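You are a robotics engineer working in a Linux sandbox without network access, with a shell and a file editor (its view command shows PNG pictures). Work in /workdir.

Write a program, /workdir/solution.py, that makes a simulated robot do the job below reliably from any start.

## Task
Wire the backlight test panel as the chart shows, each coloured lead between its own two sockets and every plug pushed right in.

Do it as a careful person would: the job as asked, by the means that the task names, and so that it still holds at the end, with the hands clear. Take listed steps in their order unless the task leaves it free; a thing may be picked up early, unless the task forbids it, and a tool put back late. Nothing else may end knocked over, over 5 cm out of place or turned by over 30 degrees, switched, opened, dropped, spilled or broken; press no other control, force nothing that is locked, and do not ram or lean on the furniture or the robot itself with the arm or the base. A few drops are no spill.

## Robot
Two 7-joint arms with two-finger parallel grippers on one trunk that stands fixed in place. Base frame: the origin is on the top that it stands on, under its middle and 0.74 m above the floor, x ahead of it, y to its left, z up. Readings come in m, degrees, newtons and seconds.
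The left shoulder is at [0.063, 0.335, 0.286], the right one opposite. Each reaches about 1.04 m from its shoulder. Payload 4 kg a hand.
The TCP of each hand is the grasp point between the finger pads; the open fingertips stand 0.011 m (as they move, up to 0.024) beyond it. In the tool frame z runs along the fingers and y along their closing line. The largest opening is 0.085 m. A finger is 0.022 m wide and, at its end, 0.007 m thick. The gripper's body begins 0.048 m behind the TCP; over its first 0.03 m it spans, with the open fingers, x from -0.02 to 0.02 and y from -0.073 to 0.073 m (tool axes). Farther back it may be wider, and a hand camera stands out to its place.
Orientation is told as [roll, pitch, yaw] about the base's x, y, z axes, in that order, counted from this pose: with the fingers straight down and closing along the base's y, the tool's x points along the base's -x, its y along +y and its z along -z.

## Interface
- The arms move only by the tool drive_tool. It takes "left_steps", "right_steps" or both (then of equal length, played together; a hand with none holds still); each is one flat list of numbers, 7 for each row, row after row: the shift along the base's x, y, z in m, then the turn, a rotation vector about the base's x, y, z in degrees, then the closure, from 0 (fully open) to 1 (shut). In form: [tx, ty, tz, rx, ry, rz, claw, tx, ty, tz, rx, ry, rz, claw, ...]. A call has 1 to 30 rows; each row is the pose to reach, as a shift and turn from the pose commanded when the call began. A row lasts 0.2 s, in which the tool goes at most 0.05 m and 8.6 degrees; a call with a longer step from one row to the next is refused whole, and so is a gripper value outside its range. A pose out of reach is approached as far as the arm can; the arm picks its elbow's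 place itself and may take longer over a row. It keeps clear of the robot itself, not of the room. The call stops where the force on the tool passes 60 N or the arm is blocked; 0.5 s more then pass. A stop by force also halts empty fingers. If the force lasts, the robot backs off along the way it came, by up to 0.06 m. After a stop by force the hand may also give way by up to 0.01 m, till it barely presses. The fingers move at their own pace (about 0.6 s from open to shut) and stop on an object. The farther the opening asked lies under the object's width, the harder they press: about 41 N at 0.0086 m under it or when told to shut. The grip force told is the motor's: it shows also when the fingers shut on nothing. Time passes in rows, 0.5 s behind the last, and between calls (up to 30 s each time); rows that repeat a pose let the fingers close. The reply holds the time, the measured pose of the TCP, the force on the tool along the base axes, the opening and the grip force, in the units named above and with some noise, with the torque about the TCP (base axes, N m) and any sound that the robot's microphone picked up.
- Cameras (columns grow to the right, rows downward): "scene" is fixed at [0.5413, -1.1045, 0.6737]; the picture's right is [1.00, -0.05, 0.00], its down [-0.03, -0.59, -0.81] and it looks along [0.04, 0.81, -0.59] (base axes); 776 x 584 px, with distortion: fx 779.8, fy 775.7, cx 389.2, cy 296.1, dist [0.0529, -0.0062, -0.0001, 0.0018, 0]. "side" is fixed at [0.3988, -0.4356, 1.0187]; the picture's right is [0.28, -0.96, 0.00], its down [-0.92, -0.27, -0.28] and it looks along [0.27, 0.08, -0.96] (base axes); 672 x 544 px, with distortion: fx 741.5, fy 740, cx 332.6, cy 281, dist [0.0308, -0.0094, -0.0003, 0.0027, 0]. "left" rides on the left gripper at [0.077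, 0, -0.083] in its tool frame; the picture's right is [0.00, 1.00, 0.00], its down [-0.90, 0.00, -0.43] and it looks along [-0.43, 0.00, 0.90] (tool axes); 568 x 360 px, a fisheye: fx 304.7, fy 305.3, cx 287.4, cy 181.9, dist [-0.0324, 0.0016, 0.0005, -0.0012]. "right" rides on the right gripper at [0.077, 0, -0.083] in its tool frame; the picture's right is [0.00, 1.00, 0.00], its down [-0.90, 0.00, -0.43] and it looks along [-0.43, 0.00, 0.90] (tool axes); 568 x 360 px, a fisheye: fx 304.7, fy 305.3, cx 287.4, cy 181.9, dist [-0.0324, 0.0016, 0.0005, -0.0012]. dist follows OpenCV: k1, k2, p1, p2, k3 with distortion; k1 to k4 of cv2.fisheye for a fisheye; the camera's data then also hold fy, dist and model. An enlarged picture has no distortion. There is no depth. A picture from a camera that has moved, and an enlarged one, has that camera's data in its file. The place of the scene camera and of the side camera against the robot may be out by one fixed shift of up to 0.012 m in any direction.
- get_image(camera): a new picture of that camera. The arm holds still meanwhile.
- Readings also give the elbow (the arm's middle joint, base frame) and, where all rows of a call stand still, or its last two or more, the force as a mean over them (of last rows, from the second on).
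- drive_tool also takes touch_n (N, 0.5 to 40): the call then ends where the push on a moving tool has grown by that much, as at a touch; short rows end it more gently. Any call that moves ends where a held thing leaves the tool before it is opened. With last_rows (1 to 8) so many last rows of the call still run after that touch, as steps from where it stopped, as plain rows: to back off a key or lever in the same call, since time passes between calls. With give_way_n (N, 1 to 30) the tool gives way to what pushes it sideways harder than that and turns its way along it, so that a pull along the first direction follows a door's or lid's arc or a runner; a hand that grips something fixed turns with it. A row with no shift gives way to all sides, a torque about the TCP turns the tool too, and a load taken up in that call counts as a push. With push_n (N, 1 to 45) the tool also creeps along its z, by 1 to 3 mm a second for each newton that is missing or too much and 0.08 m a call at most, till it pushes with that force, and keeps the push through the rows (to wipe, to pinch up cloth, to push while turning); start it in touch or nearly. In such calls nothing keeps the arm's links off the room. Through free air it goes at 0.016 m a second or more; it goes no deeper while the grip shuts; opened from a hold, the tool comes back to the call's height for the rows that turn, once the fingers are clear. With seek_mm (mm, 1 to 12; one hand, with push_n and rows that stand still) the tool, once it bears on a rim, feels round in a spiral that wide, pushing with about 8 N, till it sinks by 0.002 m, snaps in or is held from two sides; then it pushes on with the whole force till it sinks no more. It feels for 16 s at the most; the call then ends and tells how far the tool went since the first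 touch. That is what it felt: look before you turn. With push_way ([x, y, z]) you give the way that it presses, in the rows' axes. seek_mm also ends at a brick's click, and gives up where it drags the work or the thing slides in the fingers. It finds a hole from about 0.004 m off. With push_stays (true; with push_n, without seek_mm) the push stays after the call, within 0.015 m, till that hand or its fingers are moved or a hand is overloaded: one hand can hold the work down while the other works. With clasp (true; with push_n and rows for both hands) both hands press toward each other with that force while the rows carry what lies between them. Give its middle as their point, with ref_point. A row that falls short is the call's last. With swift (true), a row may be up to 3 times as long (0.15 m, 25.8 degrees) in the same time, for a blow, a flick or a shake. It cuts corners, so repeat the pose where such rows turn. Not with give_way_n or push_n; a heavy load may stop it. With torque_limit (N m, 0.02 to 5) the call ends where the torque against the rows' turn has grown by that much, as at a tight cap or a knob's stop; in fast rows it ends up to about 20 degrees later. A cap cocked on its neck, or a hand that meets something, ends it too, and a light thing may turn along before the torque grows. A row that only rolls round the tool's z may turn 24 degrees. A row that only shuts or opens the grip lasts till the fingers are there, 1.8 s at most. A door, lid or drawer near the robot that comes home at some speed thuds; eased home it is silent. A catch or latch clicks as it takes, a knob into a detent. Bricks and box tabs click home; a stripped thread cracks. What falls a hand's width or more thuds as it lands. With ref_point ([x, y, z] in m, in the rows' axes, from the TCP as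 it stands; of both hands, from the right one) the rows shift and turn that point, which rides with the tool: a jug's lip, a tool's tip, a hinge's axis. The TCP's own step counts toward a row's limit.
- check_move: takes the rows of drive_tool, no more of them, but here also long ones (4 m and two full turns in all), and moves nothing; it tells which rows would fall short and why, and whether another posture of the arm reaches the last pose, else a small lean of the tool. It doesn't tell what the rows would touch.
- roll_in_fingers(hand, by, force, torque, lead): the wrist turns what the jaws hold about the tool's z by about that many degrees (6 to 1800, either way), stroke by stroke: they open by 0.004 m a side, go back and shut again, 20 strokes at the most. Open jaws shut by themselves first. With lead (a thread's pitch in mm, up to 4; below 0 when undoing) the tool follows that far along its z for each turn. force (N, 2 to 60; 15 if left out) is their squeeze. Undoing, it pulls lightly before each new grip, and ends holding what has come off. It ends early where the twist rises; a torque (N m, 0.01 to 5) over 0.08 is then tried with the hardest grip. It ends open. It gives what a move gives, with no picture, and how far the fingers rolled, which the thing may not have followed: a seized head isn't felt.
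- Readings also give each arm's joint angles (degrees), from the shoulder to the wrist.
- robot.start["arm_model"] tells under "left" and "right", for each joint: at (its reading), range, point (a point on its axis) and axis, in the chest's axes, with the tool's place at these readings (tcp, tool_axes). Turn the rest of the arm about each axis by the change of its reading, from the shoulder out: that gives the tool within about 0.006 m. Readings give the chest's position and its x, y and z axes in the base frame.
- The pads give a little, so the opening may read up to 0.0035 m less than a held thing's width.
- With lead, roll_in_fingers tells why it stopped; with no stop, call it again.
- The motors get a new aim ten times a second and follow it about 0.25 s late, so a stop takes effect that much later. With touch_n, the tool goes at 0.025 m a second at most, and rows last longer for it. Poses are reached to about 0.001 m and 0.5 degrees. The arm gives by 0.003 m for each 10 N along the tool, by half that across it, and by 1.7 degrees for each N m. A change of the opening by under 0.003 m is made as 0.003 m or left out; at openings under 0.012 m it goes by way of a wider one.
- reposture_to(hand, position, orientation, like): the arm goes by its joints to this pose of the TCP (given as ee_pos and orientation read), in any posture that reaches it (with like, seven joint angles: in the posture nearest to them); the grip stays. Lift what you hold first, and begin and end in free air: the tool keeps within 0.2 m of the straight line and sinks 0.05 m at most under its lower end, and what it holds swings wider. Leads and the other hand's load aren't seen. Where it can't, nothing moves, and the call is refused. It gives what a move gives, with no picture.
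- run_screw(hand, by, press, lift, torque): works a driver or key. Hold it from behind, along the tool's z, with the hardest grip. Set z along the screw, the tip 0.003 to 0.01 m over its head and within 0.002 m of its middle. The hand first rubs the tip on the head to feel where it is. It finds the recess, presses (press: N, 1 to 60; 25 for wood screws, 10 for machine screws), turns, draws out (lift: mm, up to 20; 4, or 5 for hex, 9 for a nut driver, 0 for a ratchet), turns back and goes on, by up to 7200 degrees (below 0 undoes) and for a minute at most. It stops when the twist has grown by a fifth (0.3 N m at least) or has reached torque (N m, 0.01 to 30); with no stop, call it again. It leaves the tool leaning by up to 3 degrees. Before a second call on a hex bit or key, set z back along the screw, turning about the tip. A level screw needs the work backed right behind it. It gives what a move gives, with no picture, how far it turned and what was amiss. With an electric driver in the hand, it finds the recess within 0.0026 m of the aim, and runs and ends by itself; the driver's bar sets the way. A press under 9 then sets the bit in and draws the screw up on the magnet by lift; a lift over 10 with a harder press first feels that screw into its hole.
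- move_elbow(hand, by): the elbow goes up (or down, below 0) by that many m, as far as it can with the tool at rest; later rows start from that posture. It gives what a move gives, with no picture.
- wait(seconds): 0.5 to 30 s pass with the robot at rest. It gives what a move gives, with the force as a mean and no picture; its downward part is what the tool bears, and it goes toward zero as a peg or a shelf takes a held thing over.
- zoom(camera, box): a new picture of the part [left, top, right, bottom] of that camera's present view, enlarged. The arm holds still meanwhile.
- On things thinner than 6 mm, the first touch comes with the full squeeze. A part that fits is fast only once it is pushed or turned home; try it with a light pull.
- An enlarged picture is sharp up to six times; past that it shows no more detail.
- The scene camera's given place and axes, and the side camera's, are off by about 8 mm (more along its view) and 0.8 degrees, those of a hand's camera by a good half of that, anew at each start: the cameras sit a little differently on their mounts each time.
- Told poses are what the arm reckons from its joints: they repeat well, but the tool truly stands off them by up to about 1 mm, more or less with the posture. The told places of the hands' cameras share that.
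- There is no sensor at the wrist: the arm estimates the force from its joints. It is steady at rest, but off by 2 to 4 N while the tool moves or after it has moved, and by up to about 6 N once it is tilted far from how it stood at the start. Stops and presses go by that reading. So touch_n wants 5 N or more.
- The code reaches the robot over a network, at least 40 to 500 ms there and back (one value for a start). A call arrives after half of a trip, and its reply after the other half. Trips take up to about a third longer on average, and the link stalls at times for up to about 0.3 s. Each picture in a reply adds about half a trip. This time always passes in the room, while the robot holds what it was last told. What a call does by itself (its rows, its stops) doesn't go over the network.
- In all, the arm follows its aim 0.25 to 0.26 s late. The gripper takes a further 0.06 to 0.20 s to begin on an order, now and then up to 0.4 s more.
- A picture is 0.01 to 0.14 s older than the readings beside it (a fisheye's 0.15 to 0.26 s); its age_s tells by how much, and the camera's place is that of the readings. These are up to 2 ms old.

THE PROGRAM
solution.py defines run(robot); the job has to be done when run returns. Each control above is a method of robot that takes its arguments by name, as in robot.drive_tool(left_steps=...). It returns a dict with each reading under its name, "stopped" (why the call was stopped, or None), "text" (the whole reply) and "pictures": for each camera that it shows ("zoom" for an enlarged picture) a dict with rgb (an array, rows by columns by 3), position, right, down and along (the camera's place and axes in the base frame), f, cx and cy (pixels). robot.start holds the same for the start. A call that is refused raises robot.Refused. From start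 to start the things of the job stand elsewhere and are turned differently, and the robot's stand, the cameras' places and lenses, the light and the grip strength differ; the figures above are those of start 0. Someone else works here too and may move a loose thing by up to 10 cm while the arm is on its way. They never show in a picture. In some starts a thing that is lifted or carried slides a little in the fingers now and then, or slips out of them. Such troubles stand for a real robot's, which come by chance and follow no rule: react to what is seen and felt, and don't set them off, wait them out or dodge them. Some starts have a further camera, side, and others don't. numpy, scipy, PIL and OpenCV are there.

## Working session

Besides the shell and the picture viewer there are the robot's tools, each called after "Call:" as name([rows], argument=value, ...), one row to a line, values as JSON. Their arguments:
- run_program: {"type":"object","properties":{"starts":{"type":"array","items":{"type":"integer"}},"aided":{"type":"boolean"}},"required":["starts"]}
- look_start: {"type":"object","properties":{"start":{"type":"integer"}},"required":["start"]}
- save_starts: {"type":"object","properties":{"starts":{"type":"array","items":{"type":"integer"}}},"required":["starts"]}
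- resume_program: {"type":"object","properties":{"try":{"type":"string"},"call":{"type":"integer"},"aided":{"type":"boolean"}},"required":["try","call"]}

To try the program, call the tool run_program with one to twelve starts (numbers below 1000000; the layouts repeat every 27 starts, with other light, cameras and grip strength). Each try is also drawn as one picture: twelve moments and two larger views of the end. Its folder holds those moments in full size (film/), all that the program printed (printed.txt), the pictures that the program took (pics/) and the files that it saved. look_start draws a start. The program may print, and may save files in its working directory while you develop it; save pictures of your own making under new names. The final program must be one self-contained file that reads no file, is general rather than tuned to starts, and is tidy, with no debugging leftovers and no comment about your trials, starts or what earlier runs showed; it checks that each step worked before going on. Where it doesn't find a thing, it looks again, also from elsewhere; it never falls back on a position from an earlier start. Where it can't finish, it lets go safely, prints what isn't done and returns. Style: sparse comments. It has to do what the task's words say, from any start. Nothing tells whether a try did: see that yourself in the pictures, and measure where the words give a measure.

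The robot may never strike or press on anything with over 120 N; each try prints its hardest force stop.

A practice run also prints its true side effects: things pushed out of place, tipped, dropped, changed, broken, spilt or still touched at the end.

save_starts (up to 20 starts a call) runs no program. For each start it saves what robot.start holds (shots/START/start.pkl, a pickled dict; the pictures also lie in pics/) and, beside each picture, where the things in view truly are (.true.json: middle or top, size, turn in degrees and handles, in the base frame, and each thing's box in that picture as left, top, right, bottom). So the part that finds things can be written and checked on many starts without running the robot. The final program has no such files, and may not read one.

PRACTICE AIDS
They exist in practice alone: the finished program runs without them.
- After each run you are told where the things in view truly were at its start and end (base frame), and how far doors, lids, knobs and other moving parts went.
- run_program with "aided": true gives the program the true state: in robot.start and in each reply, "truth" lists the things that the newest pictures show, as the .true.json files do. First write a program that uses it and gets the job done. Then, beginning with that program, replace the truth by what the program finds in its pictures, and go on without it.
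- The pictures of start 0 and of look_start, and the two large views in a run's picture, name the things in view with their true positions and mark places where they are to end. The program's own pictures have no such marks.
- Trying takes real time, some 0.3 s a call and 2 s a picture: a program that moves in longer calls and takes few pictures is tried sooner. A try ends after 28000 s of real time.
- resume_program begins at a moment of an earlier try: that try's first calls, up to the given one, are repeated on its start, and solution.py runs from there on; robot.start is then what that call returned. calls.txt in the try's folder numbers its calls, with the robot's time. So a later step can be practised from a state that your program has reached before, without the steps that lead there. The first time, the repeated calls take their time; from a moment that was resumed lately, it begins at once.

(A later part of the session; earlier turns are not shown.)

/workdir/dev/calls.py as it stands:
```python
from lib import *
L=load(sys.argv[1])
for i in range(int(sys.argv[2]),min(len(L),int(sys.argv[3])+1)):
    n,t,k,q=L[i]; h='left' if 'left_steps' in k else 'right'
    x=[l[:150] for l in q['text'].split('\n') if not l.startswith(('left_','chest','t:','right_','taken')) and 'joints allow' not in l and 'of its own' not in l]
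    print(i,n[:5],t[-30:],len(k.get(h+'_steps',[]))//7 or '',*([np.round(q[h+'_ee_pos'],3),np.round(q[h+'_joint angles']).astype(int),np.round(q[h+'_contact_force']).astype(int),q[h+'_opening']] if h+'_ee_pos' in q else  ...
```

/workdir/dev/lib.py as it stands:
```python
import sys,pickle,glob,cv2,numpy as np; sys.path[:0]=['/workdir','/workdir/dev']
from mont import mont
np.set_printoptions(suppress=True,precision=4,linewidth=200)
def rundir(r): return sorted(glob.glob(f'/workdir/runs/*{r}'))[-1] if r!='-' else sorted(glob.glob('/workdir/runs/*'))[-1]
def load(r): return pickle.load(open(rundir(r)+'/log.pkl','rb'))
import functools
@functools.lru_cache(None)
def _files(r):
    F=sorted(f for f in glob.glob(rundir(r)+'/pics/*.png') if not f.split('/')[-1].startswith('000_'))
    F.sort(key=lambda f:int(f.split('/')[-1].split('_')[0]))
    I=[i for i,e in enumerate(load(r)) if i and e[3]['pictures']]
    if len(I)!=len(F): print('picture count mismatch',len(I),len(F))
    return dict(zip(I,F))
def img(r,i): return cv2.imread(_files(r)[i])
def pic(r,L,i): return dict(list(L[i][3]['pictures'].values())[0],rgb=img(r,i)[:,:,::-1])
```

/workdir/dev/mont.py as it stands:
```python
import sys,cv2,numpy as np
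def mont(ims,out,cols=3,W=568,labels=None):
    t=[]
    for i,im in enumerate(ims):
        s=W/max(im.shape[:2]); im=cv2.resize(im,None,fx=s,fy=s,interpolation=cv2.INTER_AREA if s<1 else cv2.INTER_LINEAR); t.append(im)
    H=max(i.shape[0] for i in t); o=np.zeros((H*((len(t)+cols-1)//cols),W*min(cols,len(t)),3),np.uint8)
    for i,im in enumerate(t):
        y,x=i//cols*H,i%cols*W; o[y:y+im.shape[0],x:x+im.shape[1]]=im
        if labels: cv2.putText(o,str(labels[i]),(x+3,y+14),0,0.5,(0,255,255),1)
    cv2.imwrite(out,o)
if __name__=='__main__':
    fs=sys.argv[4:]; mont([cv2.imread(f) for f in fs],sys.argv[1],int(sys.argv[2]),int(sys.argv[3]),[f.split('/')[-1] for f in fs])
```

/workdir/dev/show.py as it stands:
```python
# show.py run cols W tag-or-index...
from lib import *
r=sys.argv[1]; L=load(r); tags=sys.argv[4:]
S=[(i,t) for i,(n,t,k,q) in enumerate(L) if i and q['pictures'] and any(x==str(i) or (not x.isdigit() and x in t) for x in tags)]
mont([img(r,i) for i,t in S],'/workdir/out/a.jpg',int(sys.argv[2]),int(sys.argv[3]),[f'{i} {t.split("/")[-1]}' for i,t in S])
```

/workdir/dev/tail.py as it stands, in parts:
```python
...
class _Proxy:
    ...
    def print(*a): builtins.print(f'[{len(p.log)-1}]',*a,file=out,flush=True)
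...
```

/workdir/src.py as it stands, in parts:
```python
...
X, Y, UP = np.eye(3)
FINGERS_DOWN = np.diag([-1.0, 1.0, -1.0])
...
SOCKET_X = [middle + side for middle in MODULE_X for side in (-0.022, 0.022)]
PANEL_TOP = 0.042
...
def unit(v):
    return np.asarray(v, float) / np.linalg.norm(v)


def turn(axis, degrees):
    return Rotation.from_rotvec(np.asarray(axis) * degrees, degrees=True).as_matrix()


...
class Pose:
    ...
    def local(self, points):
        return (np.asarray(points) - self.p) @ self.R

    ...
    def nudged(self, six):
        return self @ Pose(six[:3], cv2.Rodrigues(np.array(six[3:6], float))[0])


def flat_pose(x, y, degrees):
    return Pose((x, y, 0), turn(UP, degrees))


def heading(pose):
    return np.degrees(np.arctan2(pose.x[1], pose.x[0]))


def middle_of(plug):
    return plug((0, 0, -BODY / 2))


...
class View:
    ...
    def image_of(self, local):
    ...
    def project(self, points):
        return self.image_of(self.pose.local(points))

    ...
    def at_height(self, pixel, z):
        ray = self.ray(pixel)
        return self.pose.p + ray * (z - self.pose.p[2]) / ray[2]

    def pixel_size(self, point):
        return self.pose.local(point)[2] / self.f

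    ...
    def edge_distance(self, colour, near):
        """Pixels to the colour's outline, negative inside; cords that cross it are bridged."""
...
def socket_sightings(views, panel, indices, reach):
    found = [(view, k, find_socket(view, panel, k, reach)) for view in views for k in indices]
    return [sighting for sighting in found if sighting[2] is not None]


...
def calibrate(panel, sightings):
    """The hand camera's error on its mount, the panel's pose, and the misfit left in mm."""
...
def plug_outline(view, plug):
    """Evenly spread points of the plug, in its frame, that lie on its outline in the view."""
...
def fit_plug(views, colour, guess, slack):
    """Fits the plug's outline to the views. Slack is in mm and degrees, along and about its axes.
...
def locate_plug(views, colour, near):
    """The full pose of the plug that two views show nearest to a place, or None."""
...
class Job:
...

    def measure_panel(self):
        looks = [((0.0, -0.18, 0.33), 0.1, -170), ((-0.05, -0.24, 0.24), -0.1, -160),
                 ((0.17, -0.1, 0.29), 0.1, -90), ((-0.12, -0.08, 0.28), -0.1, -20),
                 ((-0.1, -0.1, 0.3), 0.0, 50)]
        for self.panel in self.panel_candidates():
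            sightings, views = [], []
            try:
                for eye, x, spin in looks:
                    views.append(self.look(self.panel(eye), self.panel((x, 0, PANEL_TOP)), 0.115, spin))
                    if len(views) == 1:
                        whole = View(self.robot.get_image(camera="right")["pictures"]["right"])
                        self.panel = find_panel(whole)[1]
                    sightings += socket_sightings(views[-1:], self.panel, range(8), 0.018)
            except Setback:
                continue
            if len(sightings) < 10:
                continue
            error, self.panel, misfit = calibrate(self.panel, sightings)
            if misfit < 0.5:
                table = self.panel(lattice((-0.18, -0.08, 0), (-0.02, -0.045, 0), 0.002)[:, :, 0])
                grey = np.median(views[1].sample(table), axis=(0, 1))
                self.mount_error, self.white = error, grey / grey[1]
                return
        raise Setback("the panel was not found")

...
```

View /workdir/runs/010_start0/film.png

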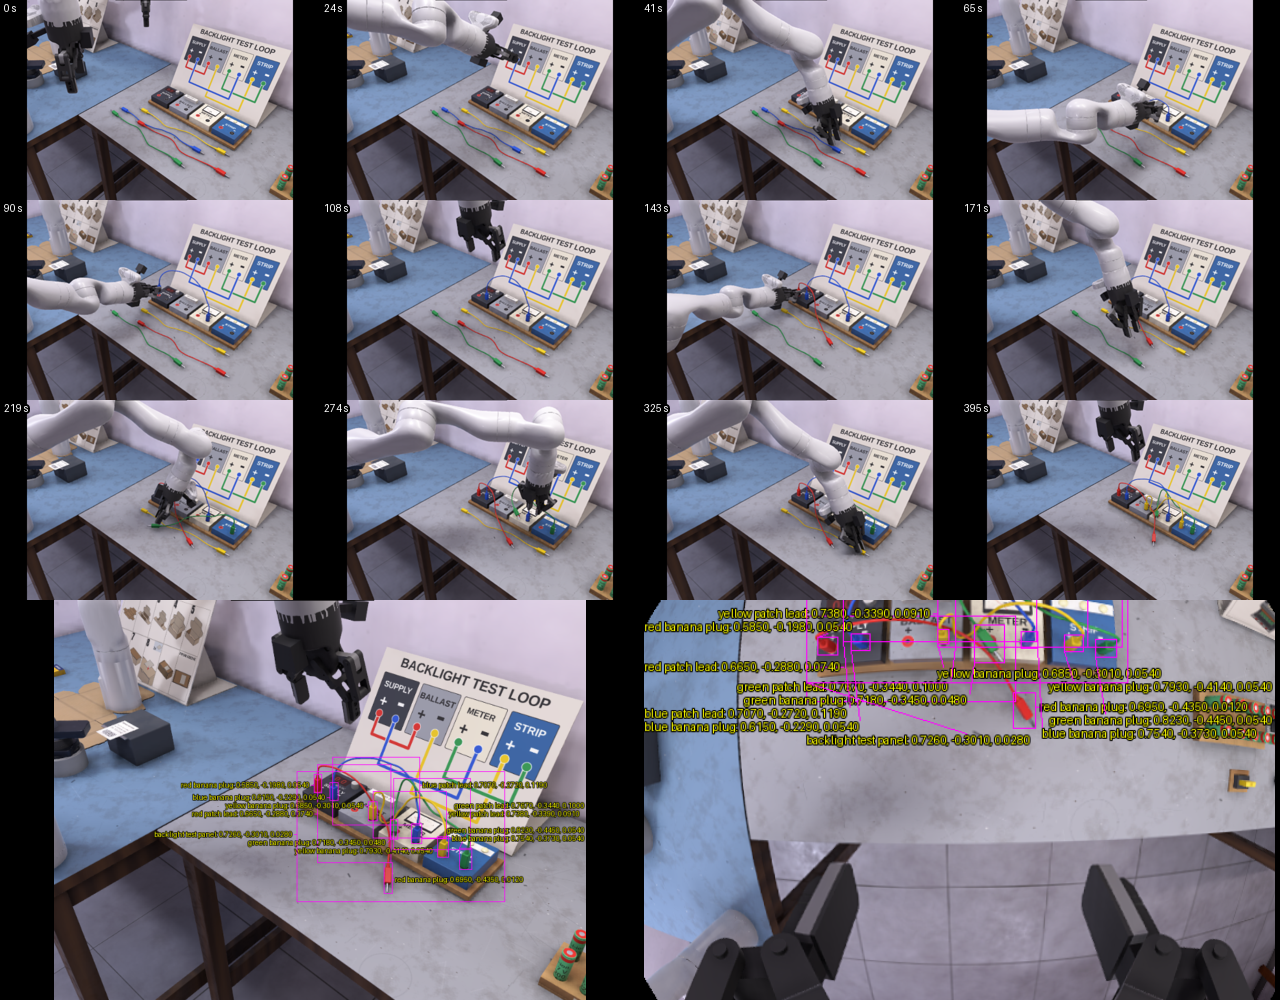

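```bash
cd /workdir/dev && python3 show.py - 4 420 see_held && cat > t11.py <<'E'
from lib import *
from src import *
r=sys.argv[1];L=load(r)
P=flat_pose(0.7043,-0.3221,-46.2)
I=[i for i,e in enumerate(L) if 'measure_panel' in e[1] and e[0]=='zoom']
V=[View(pic(r,L,i)) for i in I]
print([v.data['age_s'] for v in V])
S=socket_sightings(V,P,range(8),0.012)
e,P2,m=calibrate(P,S); print(e*1000,P2.p,heading(P2),m)
for v,k,p in S:
    w=View(v.data,e); q=w.at_height(v.project(p),PANEL_TOP); print(I[V.index(v)],k,(1000*(P2.local(q)-(SOCKET_X[k],0,PANEL_TOP))).round(2), (1000*(P2.local(p)-(SOCKET_X[k],0,PANEL_TOP))).round(2))
print([t for t in L[0][3]['truth'] if 'panel' in t['name']] if isinstance(L[0][3]['truth'],list) else L[0][3]['truth'].keys())
E
python3 t11.py -
```

```text
[0.178, 0.159, 0.159, 0.17, 0.191]
[-2.7215 -0.3534  0.8076 -0.9946 -5.3676 -8.7005] [ 0.7039 -0.3222  0.    ] -45.970823369886624 0.09255395610005512
5 3 [-7.39 12.75 -0.  ] [-11.51  12.23  -0.  ]
5 4 [ 0.07  0.2  -0.  ] [-4.06 -1.02 -0.  ]
5 5 [ 0.16  0.01 -0.  ] [-4.06 -1.7  -0.  ]
5 6 [ 0.19  0.15 -0.  ] [-4.31 -2.17 -0.  ]
5 7 [ 0.03 -0.05 -0.  ] [-4.82 -2.84 -0.  ]
9 0 [ 0.1  -0.44  0.  ] [-4.31 -0.97 -0.  ]
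9 1 [ 0.18 -0.31  0.  ] [-3.81 -1.4  -0.  ]
9 2 [-0.09  0.16  0.  ] [-3.81 -1.62 -0.  ]
9 3 [-0.11  0.29  0.  ] [-3.81 -2.05 -0.  ]
12 2 [-1.29 12.12  0.  ] [-0.27  9.11 -0.  ]
12 3 [ 0.63 -0.29  0.  ] [ 1.43 -3.57 -0.  ]
12 4 [ 0.43 -0.12  0.  ] [ 1.18 -3.79 -0.  ]
12 5 [ 0.21 -0.24  0.  ] [ 0.93 -4.22 -0.  ]
12 6 [-0.01 -0.07  0.  ] [ 0.68 -4.44 -0.  ]
12 7 [-0.24  0.06  0.  ] [ 0.43 -4.61 -0.  ]
15 0 [-0.07 -0.11  0.  ] [ 4.19 -1.   -0.  ]
15 1 [-0.17  0.03  0.  ] [ 4.19 -1.18 -0.  ]
15 2 [ 0.08 -0.04  0.  ] [ 4.69 -1.66 -0.  ]
15 3 [0.04 0.1  0.  ] [ 4.94 -1.83 -0.  ]
15 4 [0.3  0.03 0.  ] [ 5.69 -2.31 -0.  ]
18 1 [-0.02 -0.05 -0.  ] [ 2.96  4.58 -0.  ]
18 2 [ 0.    0.05 -0.  ] [ 3.46  4.35 -0.  ]
18 3 [-0.16 -0.11 -0.  ] [ 3.71  3.92 -0.  ]
18 4 [-0.01 -0.   -0.  ] [ 4.46  3.7  -0.  ]
18 5 [-0.02 -0.16 -0.  ] [ 4.96  3.27 -0.  ]
18 6 [ 0.02 -0.05 -0.  ] [ 5.71  3.04 -0.  ]
18 7 [-0.08  0.03 -0.  ] [ 6.21  2.86 -0.  ]
[{'name': 'backlight test panel', 'centre': [0.726, -0.301, 0.028], 'size': [0.41, 0.124, 0.056], 'yaw': -46.0, 'tilt': 0, 'foot_top_z': [0.0, 0.056]}]
```

View /workdir/out/a.jpg

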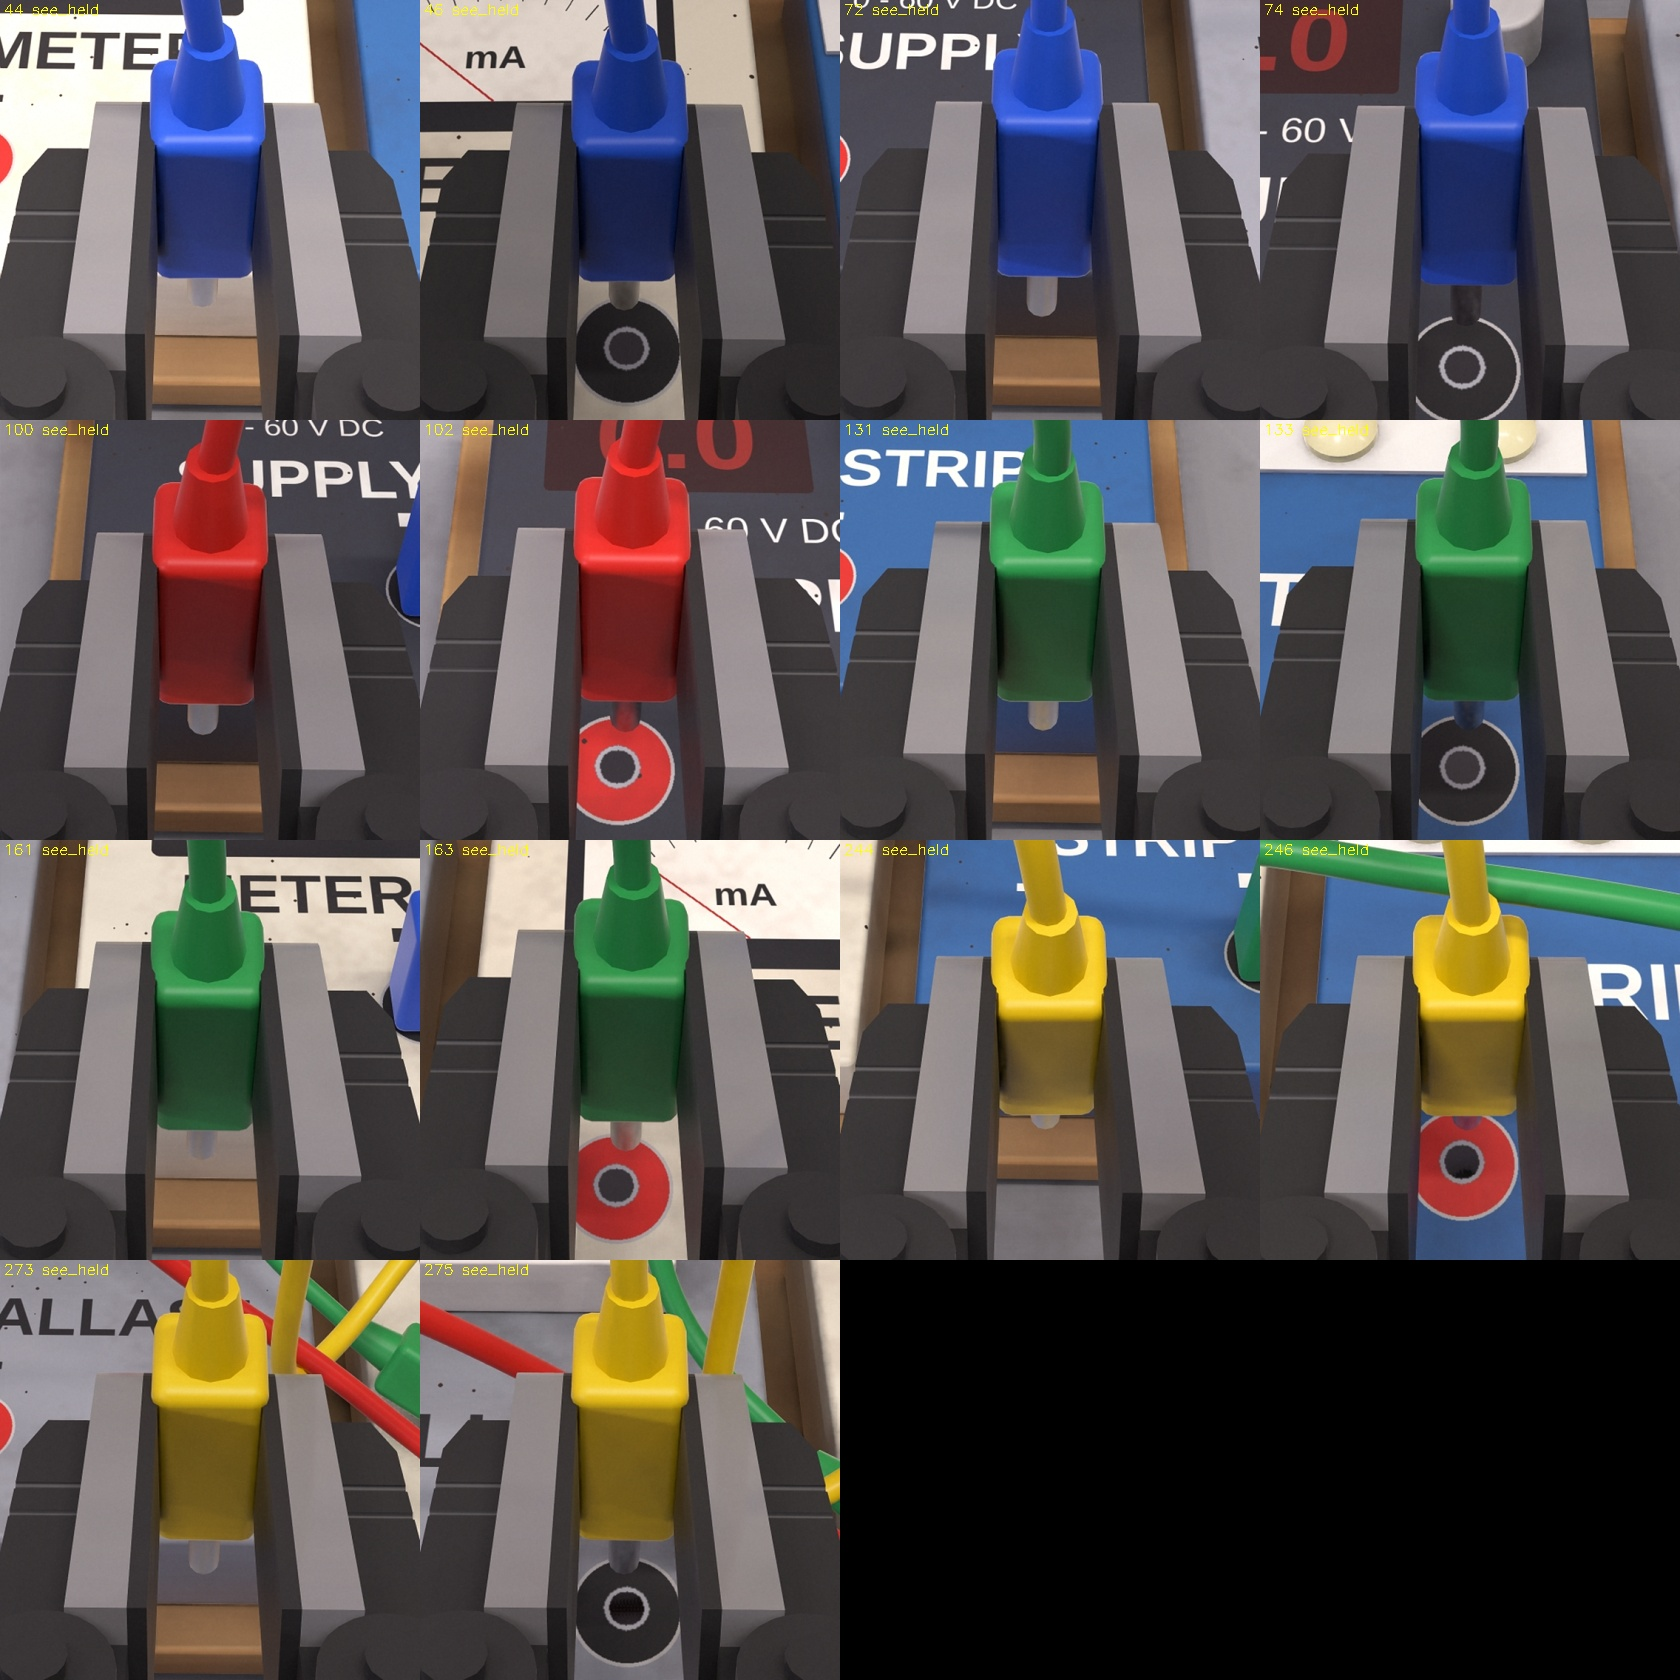

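```bash
cd /workdir/dev && cat > t12.py <<'E'
from lib import *
from src import *
r=sys.argv[1];L=load(r)
P=flat_pose(0.7040,-0.3218,-46.0)
e0=np.array([-2.7,-0.35,0.8,-1,-5.4,-8.7])/1000
S=[]
for i,e in enumerate(L):
    if e[0]=='zoom':
        v=View(pic(r,L,i),e0); v.i=i; v.tag=e[1]
        S+=socket_sightings([v],P,range(8),0.005)
pix=[v.project(p) for v,k,p in S]
def mis(x,freez):
    pose=P@flat_pose(x[6]/1000,x[7]/1000,x[8]); out=[]
    for (v,k,p),q in zip(S,pix):
        l=v.told.nudged(x[:6]/1000).local(pose((SOCKET_X[k],0,PANEL_TOP+freez*x[9]/1000)))
        out.append((v.image_of(l)-q)*v.pixel_size(p)*1000)
    return np.concatenate(out)
for fz in (0,1):
    f=least_squares(mis,np.zeros(10),args=(fz,),loss='soft_l1',f_scale=0.4)
    print(f.x.round(2),np.sqrt(np.mean(f.fun**2)))
    R=f.fun.reshape(-1,2)
    for i in sorted({v.i for v,k,p in S}):
        m=[j for j,s in enumerate(S) if s[0].i==i]; v=S[m[0]][0]
        if fz or 'insert' in v.tag: print(i,v.tag[-25:],len(m),R[m].mean(0).round(2),R[m].std(0).round(2),'d',round(v.pose.local(S[m[0]][2])[2],3))
E
python3 t12.py 010_start0; python3 calls.py 010_start0 45 52; python3 calls.py 010_start0 102 111;  python3 calls.py 010_start0 163 170
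```

```text
[-1.96 -1.8   0.63 -5.99 -8.08 -7.72  0.46 -0.21 -0.02  0.  ] 0.2026782023146381
46 insert/see_held 1 [-0.31 -0.03] [0. 0.] d 0.162
74 insert/see_held 1 [-0.06 -0.07] [0. 0.] d 0.161
102 insert/see_held 1 [ 0.2  -0.08] [0. 0.] d 0.163
133 insert/see_held 1 [-0.05  0.  ] [0. 0.] d 0.162
163 insert/see_held 1 [-0.05 -0.04] [0. 0.] d 0.162
246 insert/see_held 1 [-0.05  0.23] [0. 0.] d 0.166
275 insert/see_held 1 [-0.06 -0.04] [0. 0.] d 0.162
[-1.96 -1.81  0.73 -5.84 -8.1  -7.67  0.46 -0.14 -0.02 -0.18] 0.2010570812078636
5 measure_panel/look 4 [ 0.21 -0.18] [0.12 0.05] d 0.341
9 measure_panel/look 4 [-0.18  0.05] [0.09 0.09] d 0.333
12 measure_panel/look 5 [-0.04 -0.08] [0.12 0.08] d 0.294
15 measure_panel/look 5 [-0.06 -0.1 ] [0.07 0.08] d 0.24
18 measure_panel/look 7 [ 0.23 -0.05] [0.07 0.14] d 0.241
21 study_chart/look 2 [-0.29 -0.11] [0.07 0.  ] d 0.375
24 study_chart/look 3 [-0.05 -0.04] [0.1  0.12] d 0.387
27 choose/survey 5 [ 0.02 -0.3 ] [0.11 0.07] d 0.374
28 choose/survey 5 [0.15 0.15] [0.07 0.07] d 0.374
46 insert/see_held 1 [-0.3   0.04] [0. 0.] d 0.162
55 choose/survey 5 [-0.01  0.29] [0.04 0.08] d 0.375
56 choose/survey 4 [0.02 0.18] [0.05 0.05] d 0.375
74 insert/see_held 1 [-0.05  0.  ] [0. 0.] d 0.161
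83 choose/survey 4 [-0.38 -0.09] [0.11 0.08] d 0.374
84 choose/survey 4 [-0.29 -0.09] [0.09 0.05] d 0.374
102 insert/see_held 1 [ 0.21 -0.02] [0. 0.] d 0.163
114 choose/survey 3 [ 0.   -0.03] [0.05 0.08] d 0.373
115 choose/survey 4 [ 0.03 -0.09] [0.05 0.05] d 0.373
133 insert/see_held 1 [-0.04  0.08] [0. 0.] d 0.162
144 choose/survey 3 [ 0.01 -0.11] [0.05 0.08] d 0.374
145 choose/survey 3 [ 0.05 -0.07] [0.04 0.05] d 0.374
163 insert/see_held 1 [-0.04  0.03] [0. 0.] d 0.162
174 choose/survey 2 [ 0.22 -0.52] [0.02 0.05] d 0.374
175 choose/survey 2 [ 0.04 -0.31] [0.05 0.03] d 0.374
178 pick/look_closely/look 1 [-0.04  0.12] [0. 0.] d 0.201
181 pick/look_closely/look 1 [ 0.22 -0.06] [0. 0.] d 0.213
187 choose/survey 2 [ 0.35 -0.24] [0.15 0.04] d 0.375
188 choose/survey 2 [0.02 0.36] [0.03 0.16] d 0.374
191 pick/look_closely/look 1 [0.2  0.09] [0. 0.] d 0.199
194 pick/look_closely/look 1 [-0.21  0.15] [0. 0.] d 0.217
200 choose/survey 2 [-0.03  0.3 ] [0.02 0.05] d 0.373
201 choose/survey 2 [0.02 0.23] [0.03 0.03] d 0.373
204 pick/look_closely/look 1 [-0.07  0.1 ] [0. 0.] d 0.195
207 pick/look_closely/look 1 [0.02 0.18] [0. 0.] d 0.213
213 choose/survey 2 [ 0.47 -0.24] [0.02 0.04] d 0.375
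214 choose/survey 1 [-0.    0.26] [0. 0.] d 0.374
215 choose/survey 1 [-0.    0.26] [0. 0.] d 0.374
227 choose/survey 2 [-0.02  0.57] [0.01 0.05] d 0.374
228 choose/survey 2 [-0.35  0.22] [0.1  0.03] d 0.374
246 insert/see_held 1 [-0.04  0.28] [0. 0.] d 0.166
255 choose/survey 2 [-0.02  0.03] [0.02 0.05] d 0.375
256 choose/survey 1 [-0.    0.26] [0. 0.] d 0.375
257 choose/survey 1 [-0.    0.26] [0. 0.] d 0.375
275 insert/see_held 1 [-0.05  0.02] [0. 0.] d 0.162
286 survey 1 [-0.3  -0.19] [0. 0.] d 0.373
45 drive insert/line 5 [ 0.739 -0.388  0.098] [-62  91 -76  84  24  22  71] [ 0 -3 -2] 0.012
46 zoom insert/see_held 
47 drive insert/line 3 [ 0.737 -0.391  0.088] [-62  92 -76  84  25  23  72] [ 0 -3 -1] 0.012
48 drive insert/line 6 [ 0.738 -0.39   0.082] [-62  93 -76  84  25  22  73] [ 2 -3  3] 0.012
49 drive insert 10 [ 0.738 -0.389  0.066] [-62  96 -77  83  26  22  75] [-3 -1 21] 0.012 heard: snap
50 drive insert/let_go/grip 3 [ 0.738 -0.389  0.066] [-62  96 -76  83  26  22  75] [-1 -4  0] 0.026
51 drive insert/let_go/line 6 [ 0.703 -0.424  0.069] [-68  95 -76  86  26  25  75] [ 1 -3  0] 0.026
52 drive insert/let_go/line 5 [ 0.684 -0.442  0.161] [-72  85 -79  89  22  29  70] [ 1 -3 -2] 0.026
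102 zoom insert/see_held 
103 drive insert/line 3 [ 0.566 -0.216  0.089] [-57  82 -58 129  24 -28  66] [ 0 -3 -1] 0.012
104 drive insert/line 6 [ 0.567 -0.215  0.082] [-57  83 -58 129  25 -28  67] [ 1 -3  2] 0.012
105 drive insert 2 [ 0.568 -0.215  0.068] [-57  86 -57 127  28 -28  67] [ 0 -4  0] 0.012 the right tool went since the first touch: [0.0002, 0.0001, -0.0048] heard: snap stopped in row 2 (right hand): it sank and bears again, or is held from two sides; the commanded pose is now the measured one
106 drive insert 10 [ 0.567 -0.215  0.066] [-58  88 -57 127  30 -28  68] [-4 -7 26] 0.012
107 drive insert 10 [ 0.567 -0.215  0.066] [-58  88 -57 127  31 -28  68] [-5 -8 36] 0.012
108 drive insert 10 [ 0.568 -0.214  0.064] [-58  90 -57 127  33 -28  68] [-6 -7 45] 0.012
109 drive insert/let_go/grip 3 [ 0.569 -0.216  0.06 ] [-58  90 -56 126  32 -28  68] [ -4 -10  39] 0.0265
110 drive insert/let_go/line 6 [ 0.534 -0.248  0.055] [-65  88 -54 130  34 -25  68] [ 0 -2 -2] 0.026
111 drive insert/let_go/line 5 [ 0.513 -0.267  0.146] [-72  75 -64 136  29 -19  60] [ 1 -4 -2] 0.026
163 zoom insert/see_held 
164 drive insert/line 3 [ 0.707 -0.36   0.091] [-64  91 -73  93  20  14  77] [ 0 -4  0] 0.012
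165 drive insert/line 6 [ 0.706 -0.36   0.083] [-64  92 -73  93  20  14  78] [-1 -4  3] 0.012
166 drive insert 10 [ 0.706 -0.361  0.083] [-64  94 -74  92  21  15  78] [-8 -4 25] 0.012
167 drive insert 10 [ 0.706 -0.361  0.082] [-65  95 -74  92  21  15  79] [-10  -6  35] 0.012
168 drive insert 10 [ 0.706 -0.36   0.081] [-65  96 -75  92  21  15  80] [-10  -4  45] 0.012
169 drive insert/let_go/grip 3 [ 0.706 -0.361  0.081] [-65  96 -75  92  21  15  80] [ 0 -3 -1] 0.026
170 drive insert/let_go/line 6 [ 0.673 -0.393  0.068] [-70  95 -73  95  22  18  80] [ 0 -2 -1] 0.026
```

```bash
cd /workdir/dev && cat > t13.py <<'E'
from lib import *
from src import *
r=sys.argv[1];L=load(r)
P=flat_pose(0.7043,-0.3222,-46.0)
def pose(q): return Pose(q['right_ee_pos'],Rotation.from_euler('xyz',q['right_orientation'],degrees=True).as_matrix()@FINGERS_DOWN)
for a,b in ((47,52),(103,110),(134,140),(164,170),(276,282)):
    p0=pose(L[a][3])
    for i in range(a,b+1):
        n,t,k,q=L[i]; p=pose(q)
        print(i,q['t'],{x:y for x,y in k.items() if 'steps' not in x and 'way' not in x},(1000*P.R.T@(p.p-p0.p)).round(1),(P.R.T@Rotation.from_matrix(p.R@p0.R.T).as_rotvec(degrees=True)).round(1),(P.R.T@q['right_contact_force']).round(0),q.get('heard',''),q['stopped'], [l for l in q['text'].split('\n') if 'went' in l])
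print(L[49][3]['text'])
print(L[136][3]['text'])
E
python3 t13.py 010_start0
```

```text
47 55.2 {} [0. 0. 0.] [0. 0. 0.] [ 2. -2. -1.]  None []
48 57.1 {} [-0.2  0.5 -5.5] [ 0.4 -0.7 -0.2] [ 3. -1.  3.]  None []
49 59.8 {'push_n': 25} [ -0.5   1.6 -22. ] [ 1.3 -0.8  0.3] [-2. -3. 21.] snap None []
50 61.6 {} [ -0.6   1.5 -22.3] [ 1.2 -0.9  0.3] [ 2. -3. -0.]  None []
51 63.5 {} [ -0.  -47.1 -18.8] [ 0.1 -0.4 -0.2] [ 3. -2.  0.]  None []
52 65.3 {} [ -0.1 -74.5  73. ] [-0.  -0.3 -0.1] [ 3. -2. -2.]  None []
103 133.9 {} [0. 0. 0.] [0. 0. 0.] [ 3. -2. -1.]  None []
104 135.9 {} [ 0.6  0.7 -6.3] [ 0.4 -0.2  0. ] [ 3. -2.  2.]  None []
105 143.2 {'push_n': 12, 'seek_mm': 4} [  0.8   1.7 -21.3] [ 0.7 -0.2  0.5] [ 3. -3.  0.] snap stopped in row 2 (right hand): it sank and bears again, or is held from two sides; the commanded pose is now the measured one ['the right tool went since the first touch: [0.0002, 0.0001, -0.0048]']
106 145.9 {'push_n': 25} [  0.4   1.4 -22.9] [ 1.8 -0.7  0.6] [ 2. -8. 26.]  None []
107 148.6 {'push_n': 35} [  0.4   1.4 -23.3] [ 2.6 -0.7  0.6] [ 2. -9. 36.]  None []
108 151.2 {'push_n': 45} [  0.4   2.1 -24.9] [ 3.5 -0.8  0.7] [ 1. -9. 45.]  None []
109 152.7 {} [  2.8   1.7 -29. ] [ 3.2 -0.7  0.1] [  4. -10.  39.]  None []
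110 154.6 {} [  0.6 -45.9 -34. ] [ 0.7 -0.2  0.3] [ 1. -2. -2.]  None []
134 187.1 {} [0. 0. 0.] [0. 0. 0.] [ 3. -3. -1.]  None []
135 189.0 {} [ 0.3 -0.6 -5.6] [ 0.5 -0.   0.1] [ 3. -4.  3.]  None []
136 193.0 {'push_n': 12, 'seek_mm': 4} [ -0.    1.6 -17.7] [1.7 0.1 0.5] [ 3. -2.  0.]  stopped in row 2 (right hand): it sank and bears again, or is held from two sides; the commanded pose is now the measured one ['the right tool went since the first touch: [0.0012, 0.0018, -0.0122]']
137 195.6 {'push_n': 25} [ -0.2   1.4 -18.5] [ 2.7 -0.2  1. ] [-4. -7. 25.]  None []
138 198.3 {'push_n': 35} [ -0.2   2.3 -24.7] [ 3.6 -0.4  1.2] [ -7. -10.  35.] snap None []
139 200.7 {} [ -0.4   2.2 -24.8] [ 3.7 -0.4  1.3] [ 3. -2. -1.]  None []
140 202.6 {} [ -0.2 -45.7 -38.7] [1.6 0.  0.4] [ 2. -2. -1.]  None []
164 233.4 {} [0. 0. 0.] [0. 0. 0.] [ 3. -2. -0.]  None []
165 235.3 {} [-0.1 -0.3 -7.2] [ 0.2 -0.1  0. ] [ 2. -3.  3.]  None []
166 237.9 {'push_n': 25} [ 0.2 -1.3 -7.9] [1.5 0.1 0.3] [-2. -9. 25.]  None []
167 240.6 {'push_n': 35} [ 0.2 -1.6 -8.1] [ 2.  -0.1  0.2] [ -3. -11.  35.]  None []
168 243.3 {'push_n': 45} [ 0.2 -0.3 -9.5] [ 2.8 -0.2  0.3] [ -4. -10.  45.]  None []
169 245.9 {} [ 0.4 -0.6 -9.5] [ 2.8 -0.2  0.3] [ 2. -3. -1.]  None []
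170 248.0 {} [  0.8 -47.3 -23. ] [ 0.3  0.  -0.1] [ 2. -2. -1.]  None []
276 374.1 {} [0. 0. 0.] [0. 0. 0.] [ 2. -3. -0.]  None []
277 376.0 {} [ 0.5 -0.5 -5.4] [ 0.4 -0.1  0. ] [ 0. -5.  8.]  None []
278 380.1 {'push_n': 12, 'seek_mm': 4} [  0.1   1.8 -13.8] [ 2.  -0.1  0. ] [ 1. -3. -1.]  stopped in row 2 (right hand): it sank and bears again, or is held from two sides; the commanded pose is now the measured one ['the right tool went since the first touch: [0.0013, 0.0018, -0.0084]']
279 382.8 {'push_n': 25} [  0.2   0.8 -16. ] [ 3.2 -0.4  0.3] [ -4. -12.  26.]  None []
280 385.5 {'push_n': 35} [  0.1   0.3 -25.2] [ 3.4 -0.5  0.3] [ -3. -12.  26.] snap None []
281 387.6 {} [  0.1   0.3 -25.2] [ 3.4 -0.5  0.3] [ 1. -3.  0.]  None []
282 389.5 {} [  0.3 -43.5 -20.6] [ 1.6 -0.1  0.2] [ 2. -0. -2.]  None []
t: 59.8
left_ee_pos: [0.3922, 0.2845, 0.3861]
left_orientation: [-0.2, 0.2, 20.0]
left_contact_force: [0.8, 0.6, 0.5]
left_mean force: [0.68, 0.53, 0.57]
left_ft_torque: [0.2, 0.03, 0.03]
left_opening: 0.0853
left_grasp_force: 0.1
left_joint angles: [-4.0, 3.3, -12.2, 88.6, 0.4, 88.1, 151.9]
left_elbow: [0.083, 0.337, 0.7061]
right_ee_pos: [0.7381, -0.3893, 0.0659]
right_orientation: [-0.3, 68.9, -136.0]
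right_contact_force: [-3.3, -1.1, 20.8]
right_mean force: [-2.24, -1.38, 16.28]
right_ft_torque: [0.57, -0.41, 0.55]
right_opening: 0.012
right_grasp_force: 40.6
right_joint angles: [-62.1, 96.2, -76.6, 82.8, 26.1, 22.5, 75.2]
right_elbow: [0.247, -0.7049, 0.2468]
right joints allow a turn about the tool's z of: [320.0, -130.0]
chest position: [-0.0, 0.0003, 0.2857]
chest axes: [[1.0, 0.0, 0.0005], [0.0, 1.0, -0.0003], [-0.0005, 0.0003, 1.0]]
heard: snap
t: 193.0
left_ee_pos: [0.3924, 0.2846, 0.3858]
left_orientation: [-0.2, 0.2, 20.0]
left_contact_force: [0.2, 0.5, 0.3]
left_mean force: [0.22, 0.5, 0.32]
left_ft_torque: [-0.03, 0.16, 0.2]
left_opening: 0.0853
left_grasp_force: 0.1
left_joint angles: [-4.1, 3.4, -12.2, 88.7, 0.4, 88.1, 151.9]
left_elbow: [0.083, 0.337, 0.7061]
right_ee_pos: [0.8076, -0.4617, 0.0707]
right_orientation: [-1.5, 69.8, -137.0]
right_contact_force: [0.7, -3.2, 0.0]
right_mean force: [-1.1, -3.38, 4.83]
right_ft_torque: [0.3, -0.26, 0.52]
right_opening: 0.012
right_grasp_force: 40.7
right_joint angles: [-54.0, 93.7, -71.6, 56.3, 3.8, 40.6, 92.8]
right_elbow: [0.2991, -0.6761, 0.2642]
right joints allow a turn about the tool's z of: [300.0, -100.0]
the right tool went since the first touch: [0.0012, 0.0018, -0.0122]
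chest position: [0.0001, 0.0002, 0.2857]
chest axes: [[1.0, 0.0, 0.0], [0.0, 1.0, 0.0], [0.0, 0.0, 1.0]]
stopped in row 2 (right hand): it sank and bears again, or is held from two sides; the commanded pose is now the measured one
```

```bash
cd /workdir/dev && python3 show.py 010_start0 4 420 174 175 178 181 148 151 155 214 31 34 38 286
```

```text
(no output)
```

View /workdir/out/a.jpg

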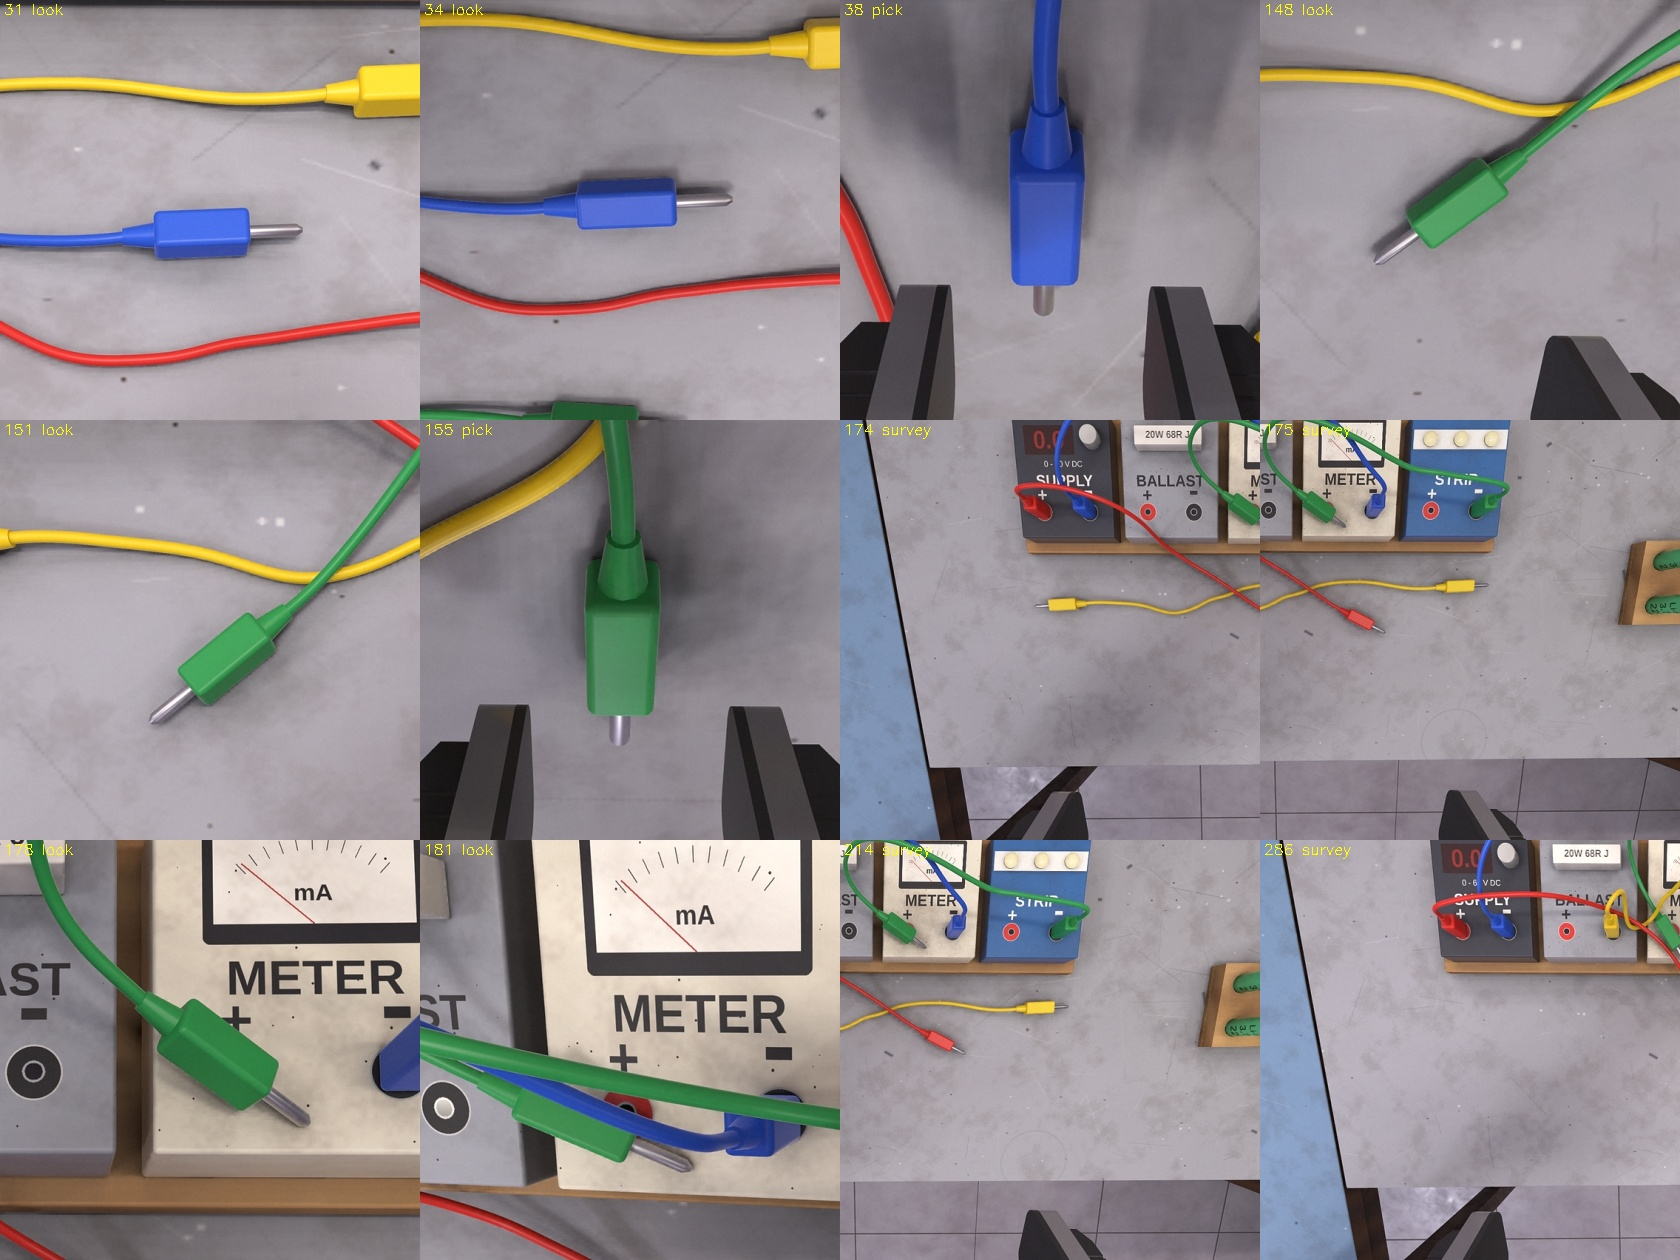

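```bash
cd /workdir/dev && cat > t14.py <<'E'
from lib import *
import src
from src import *
r='010_start0';L=load(r)
E=np.array([-1.96,-1.8,0.63,-5.99,-8.08,-7.72])/1000; W=np.array([1.0487,1,1.0288])
def V(i): return View(pic(r,L,i),E,W)
P=flat_pose(0.7043,-0.3222,-46.0)
sets=[('blue',(31,34,38),(0.112,-0.115)),('blue',(59,62,66),(-0.162,-0.112)),('red',(87,90,94),(-0.13,-0.148)),('green',(118,121,125),(0.1,-0.204)),('green',(148,151,155),(-0.078,-0.122)),('yellow',(231,234,238),(0.178,-0.065)),('yellow',(260,263,267),(-0.113,-0.064))]
D=[]
for c,I,xy in sets:
    vs=[V(i) for i in I]; p=locate_plug(vs[:2],c,P((*xy,0.006))); p3,s=fit_plug(vs,c,p,(6,6,6,20,20,20))
    print(c,(1000*middle_of(p)).round(1),p.z.round(3),p.y.round(3),(1000*(middle_of(p3)-middle_of(p))).round(1),s); D.append([c,vs,p3])
def shape(d):
    body,boot,half,rd,r0,r1=d/1000
    ball=np.array([unit(v) for v in itertools.product((-1,0,1),repeat=3) if any(v)])
    flat=half-rd
    corners=itertools.product((-flat,flat),(-flat,flat),(-rd,rd-body))
    ring=np.array([turn(UP,a)@X for a in range(0,360,20)])
    src.BODY,src.BOOT=body,boot
    src.PLUG_SHAPE=(np.vstack([c+rd*ball for c in corners]),np.vstack([r0*ring-body*UP,r1*ring-(body+boot)*UP]))
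def cost(d):
    shape(d); t=[]
    for c,vs,p in D:
        q,s=fit_plug(vs,c,p,(6,6,6,20,20,20))
        for v in vs:
            o=1000*v.pixel_size(p.p)*ndimage.map_coordinates(v.edge_distance(c,p.p),v.project(q(plug_outline(v,q))).T[::-1],order=1,output=float)
            t.append(np.log1p((o/0.2)**2).mean())
    return np.mean(t)
d=np.array([30,10.5,6,1.5,4.3,2.8]); best=cost(d); print(best)
for st in (0.4,0.2,0.1):
    for j in (0,2,3,4,5):
        for sg in (1,-1):
            while 1:
                e=d.copy(); e[j]+=sg*st; c=cost(e)
                if c<best: best,d=c,e
                else: break
    print(d,best)
shape(d)
for c,vs,p in D:
    q,s=fit_plug(vs,c,p,(6,6,6,20,20,20)); print(c,(1000*q((0,0,-.012))).round(1),q.z.round(3))
E
time python3 t14.py
```

```text
blue [ 698.1 -482.2    5.7] [ 0.729 -0.685  0.006] [-0.685 -0.729  0.007] [-0.2 -0.  -0.1] 0.96415770609319
blue [ 513.  -280.9    6. ] [-0.961  0.277 -0.008] [0.277 0.961 0.004] [ 0.1 -0.  -0.1] 1.0
red [ 509.1 -332.8    5.3] [-0.706  0.708  0.005] [0.708 0.706 0.009] [ 0. -0. -0.] 1.0
green [ 627.8 -533.2    5.4] [ 0.638 -0.77   0.008] [-0.77  -0.638 -0.003] [-0.  -0.1  0. ] 1.0
green [ 563.  -350.4    5.4] [-0.996  0.084  0.006] [0.085 0.996 0.006] [ 0.1  0.1 -0.1] 0.9964664310954063
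yellow [ 778.7 -494.5    5.7] [ 0.727 -0.687 -0.003] [-0.687 -0.727  0.01 ] [-0.  -0.  -0.1] 1.0
yellow [ 583.7 -282.     6.7] [-0.921  0.389 -0.034] [0.385 0.918 0.095] [ 0.1 -0.  -0.1] 1.0
0.5918432972005176
[29.6 10.5  6.   1.5  3.9  2.4] 0.391383607595746
[29.6 10.5  6.   1.7  4.1  2.4] 0.3605421301022587
[29.8 10.5  6.   1.7  4.   2.4] 0.3434115100142322
blue [ 700.  -484.2    5.5] [ 0.729 -0.685 -0.012]
blue [ 510.2 -280.1    5.9] [-0.961  0.277 -0.024]
red [ 507.1 -330.8    5.3] [-0.706  0.708 -0.001]
green [ 629.6 -535.5    5.5] [ 0.639 -0.769  0.003]
green [ 560.2 -350.1    5.3] [-0.996  0.084 -0.008]
yellow [ 780.8 -496.5    5.6] [ 0.728 -0.685 -0.006]
yellow [ 581.1 -280.8    6.5] [-0.92   0.389 -0.05 ]
real	0m6.682s
user	0m6.623s
sys	0m0.280s
```

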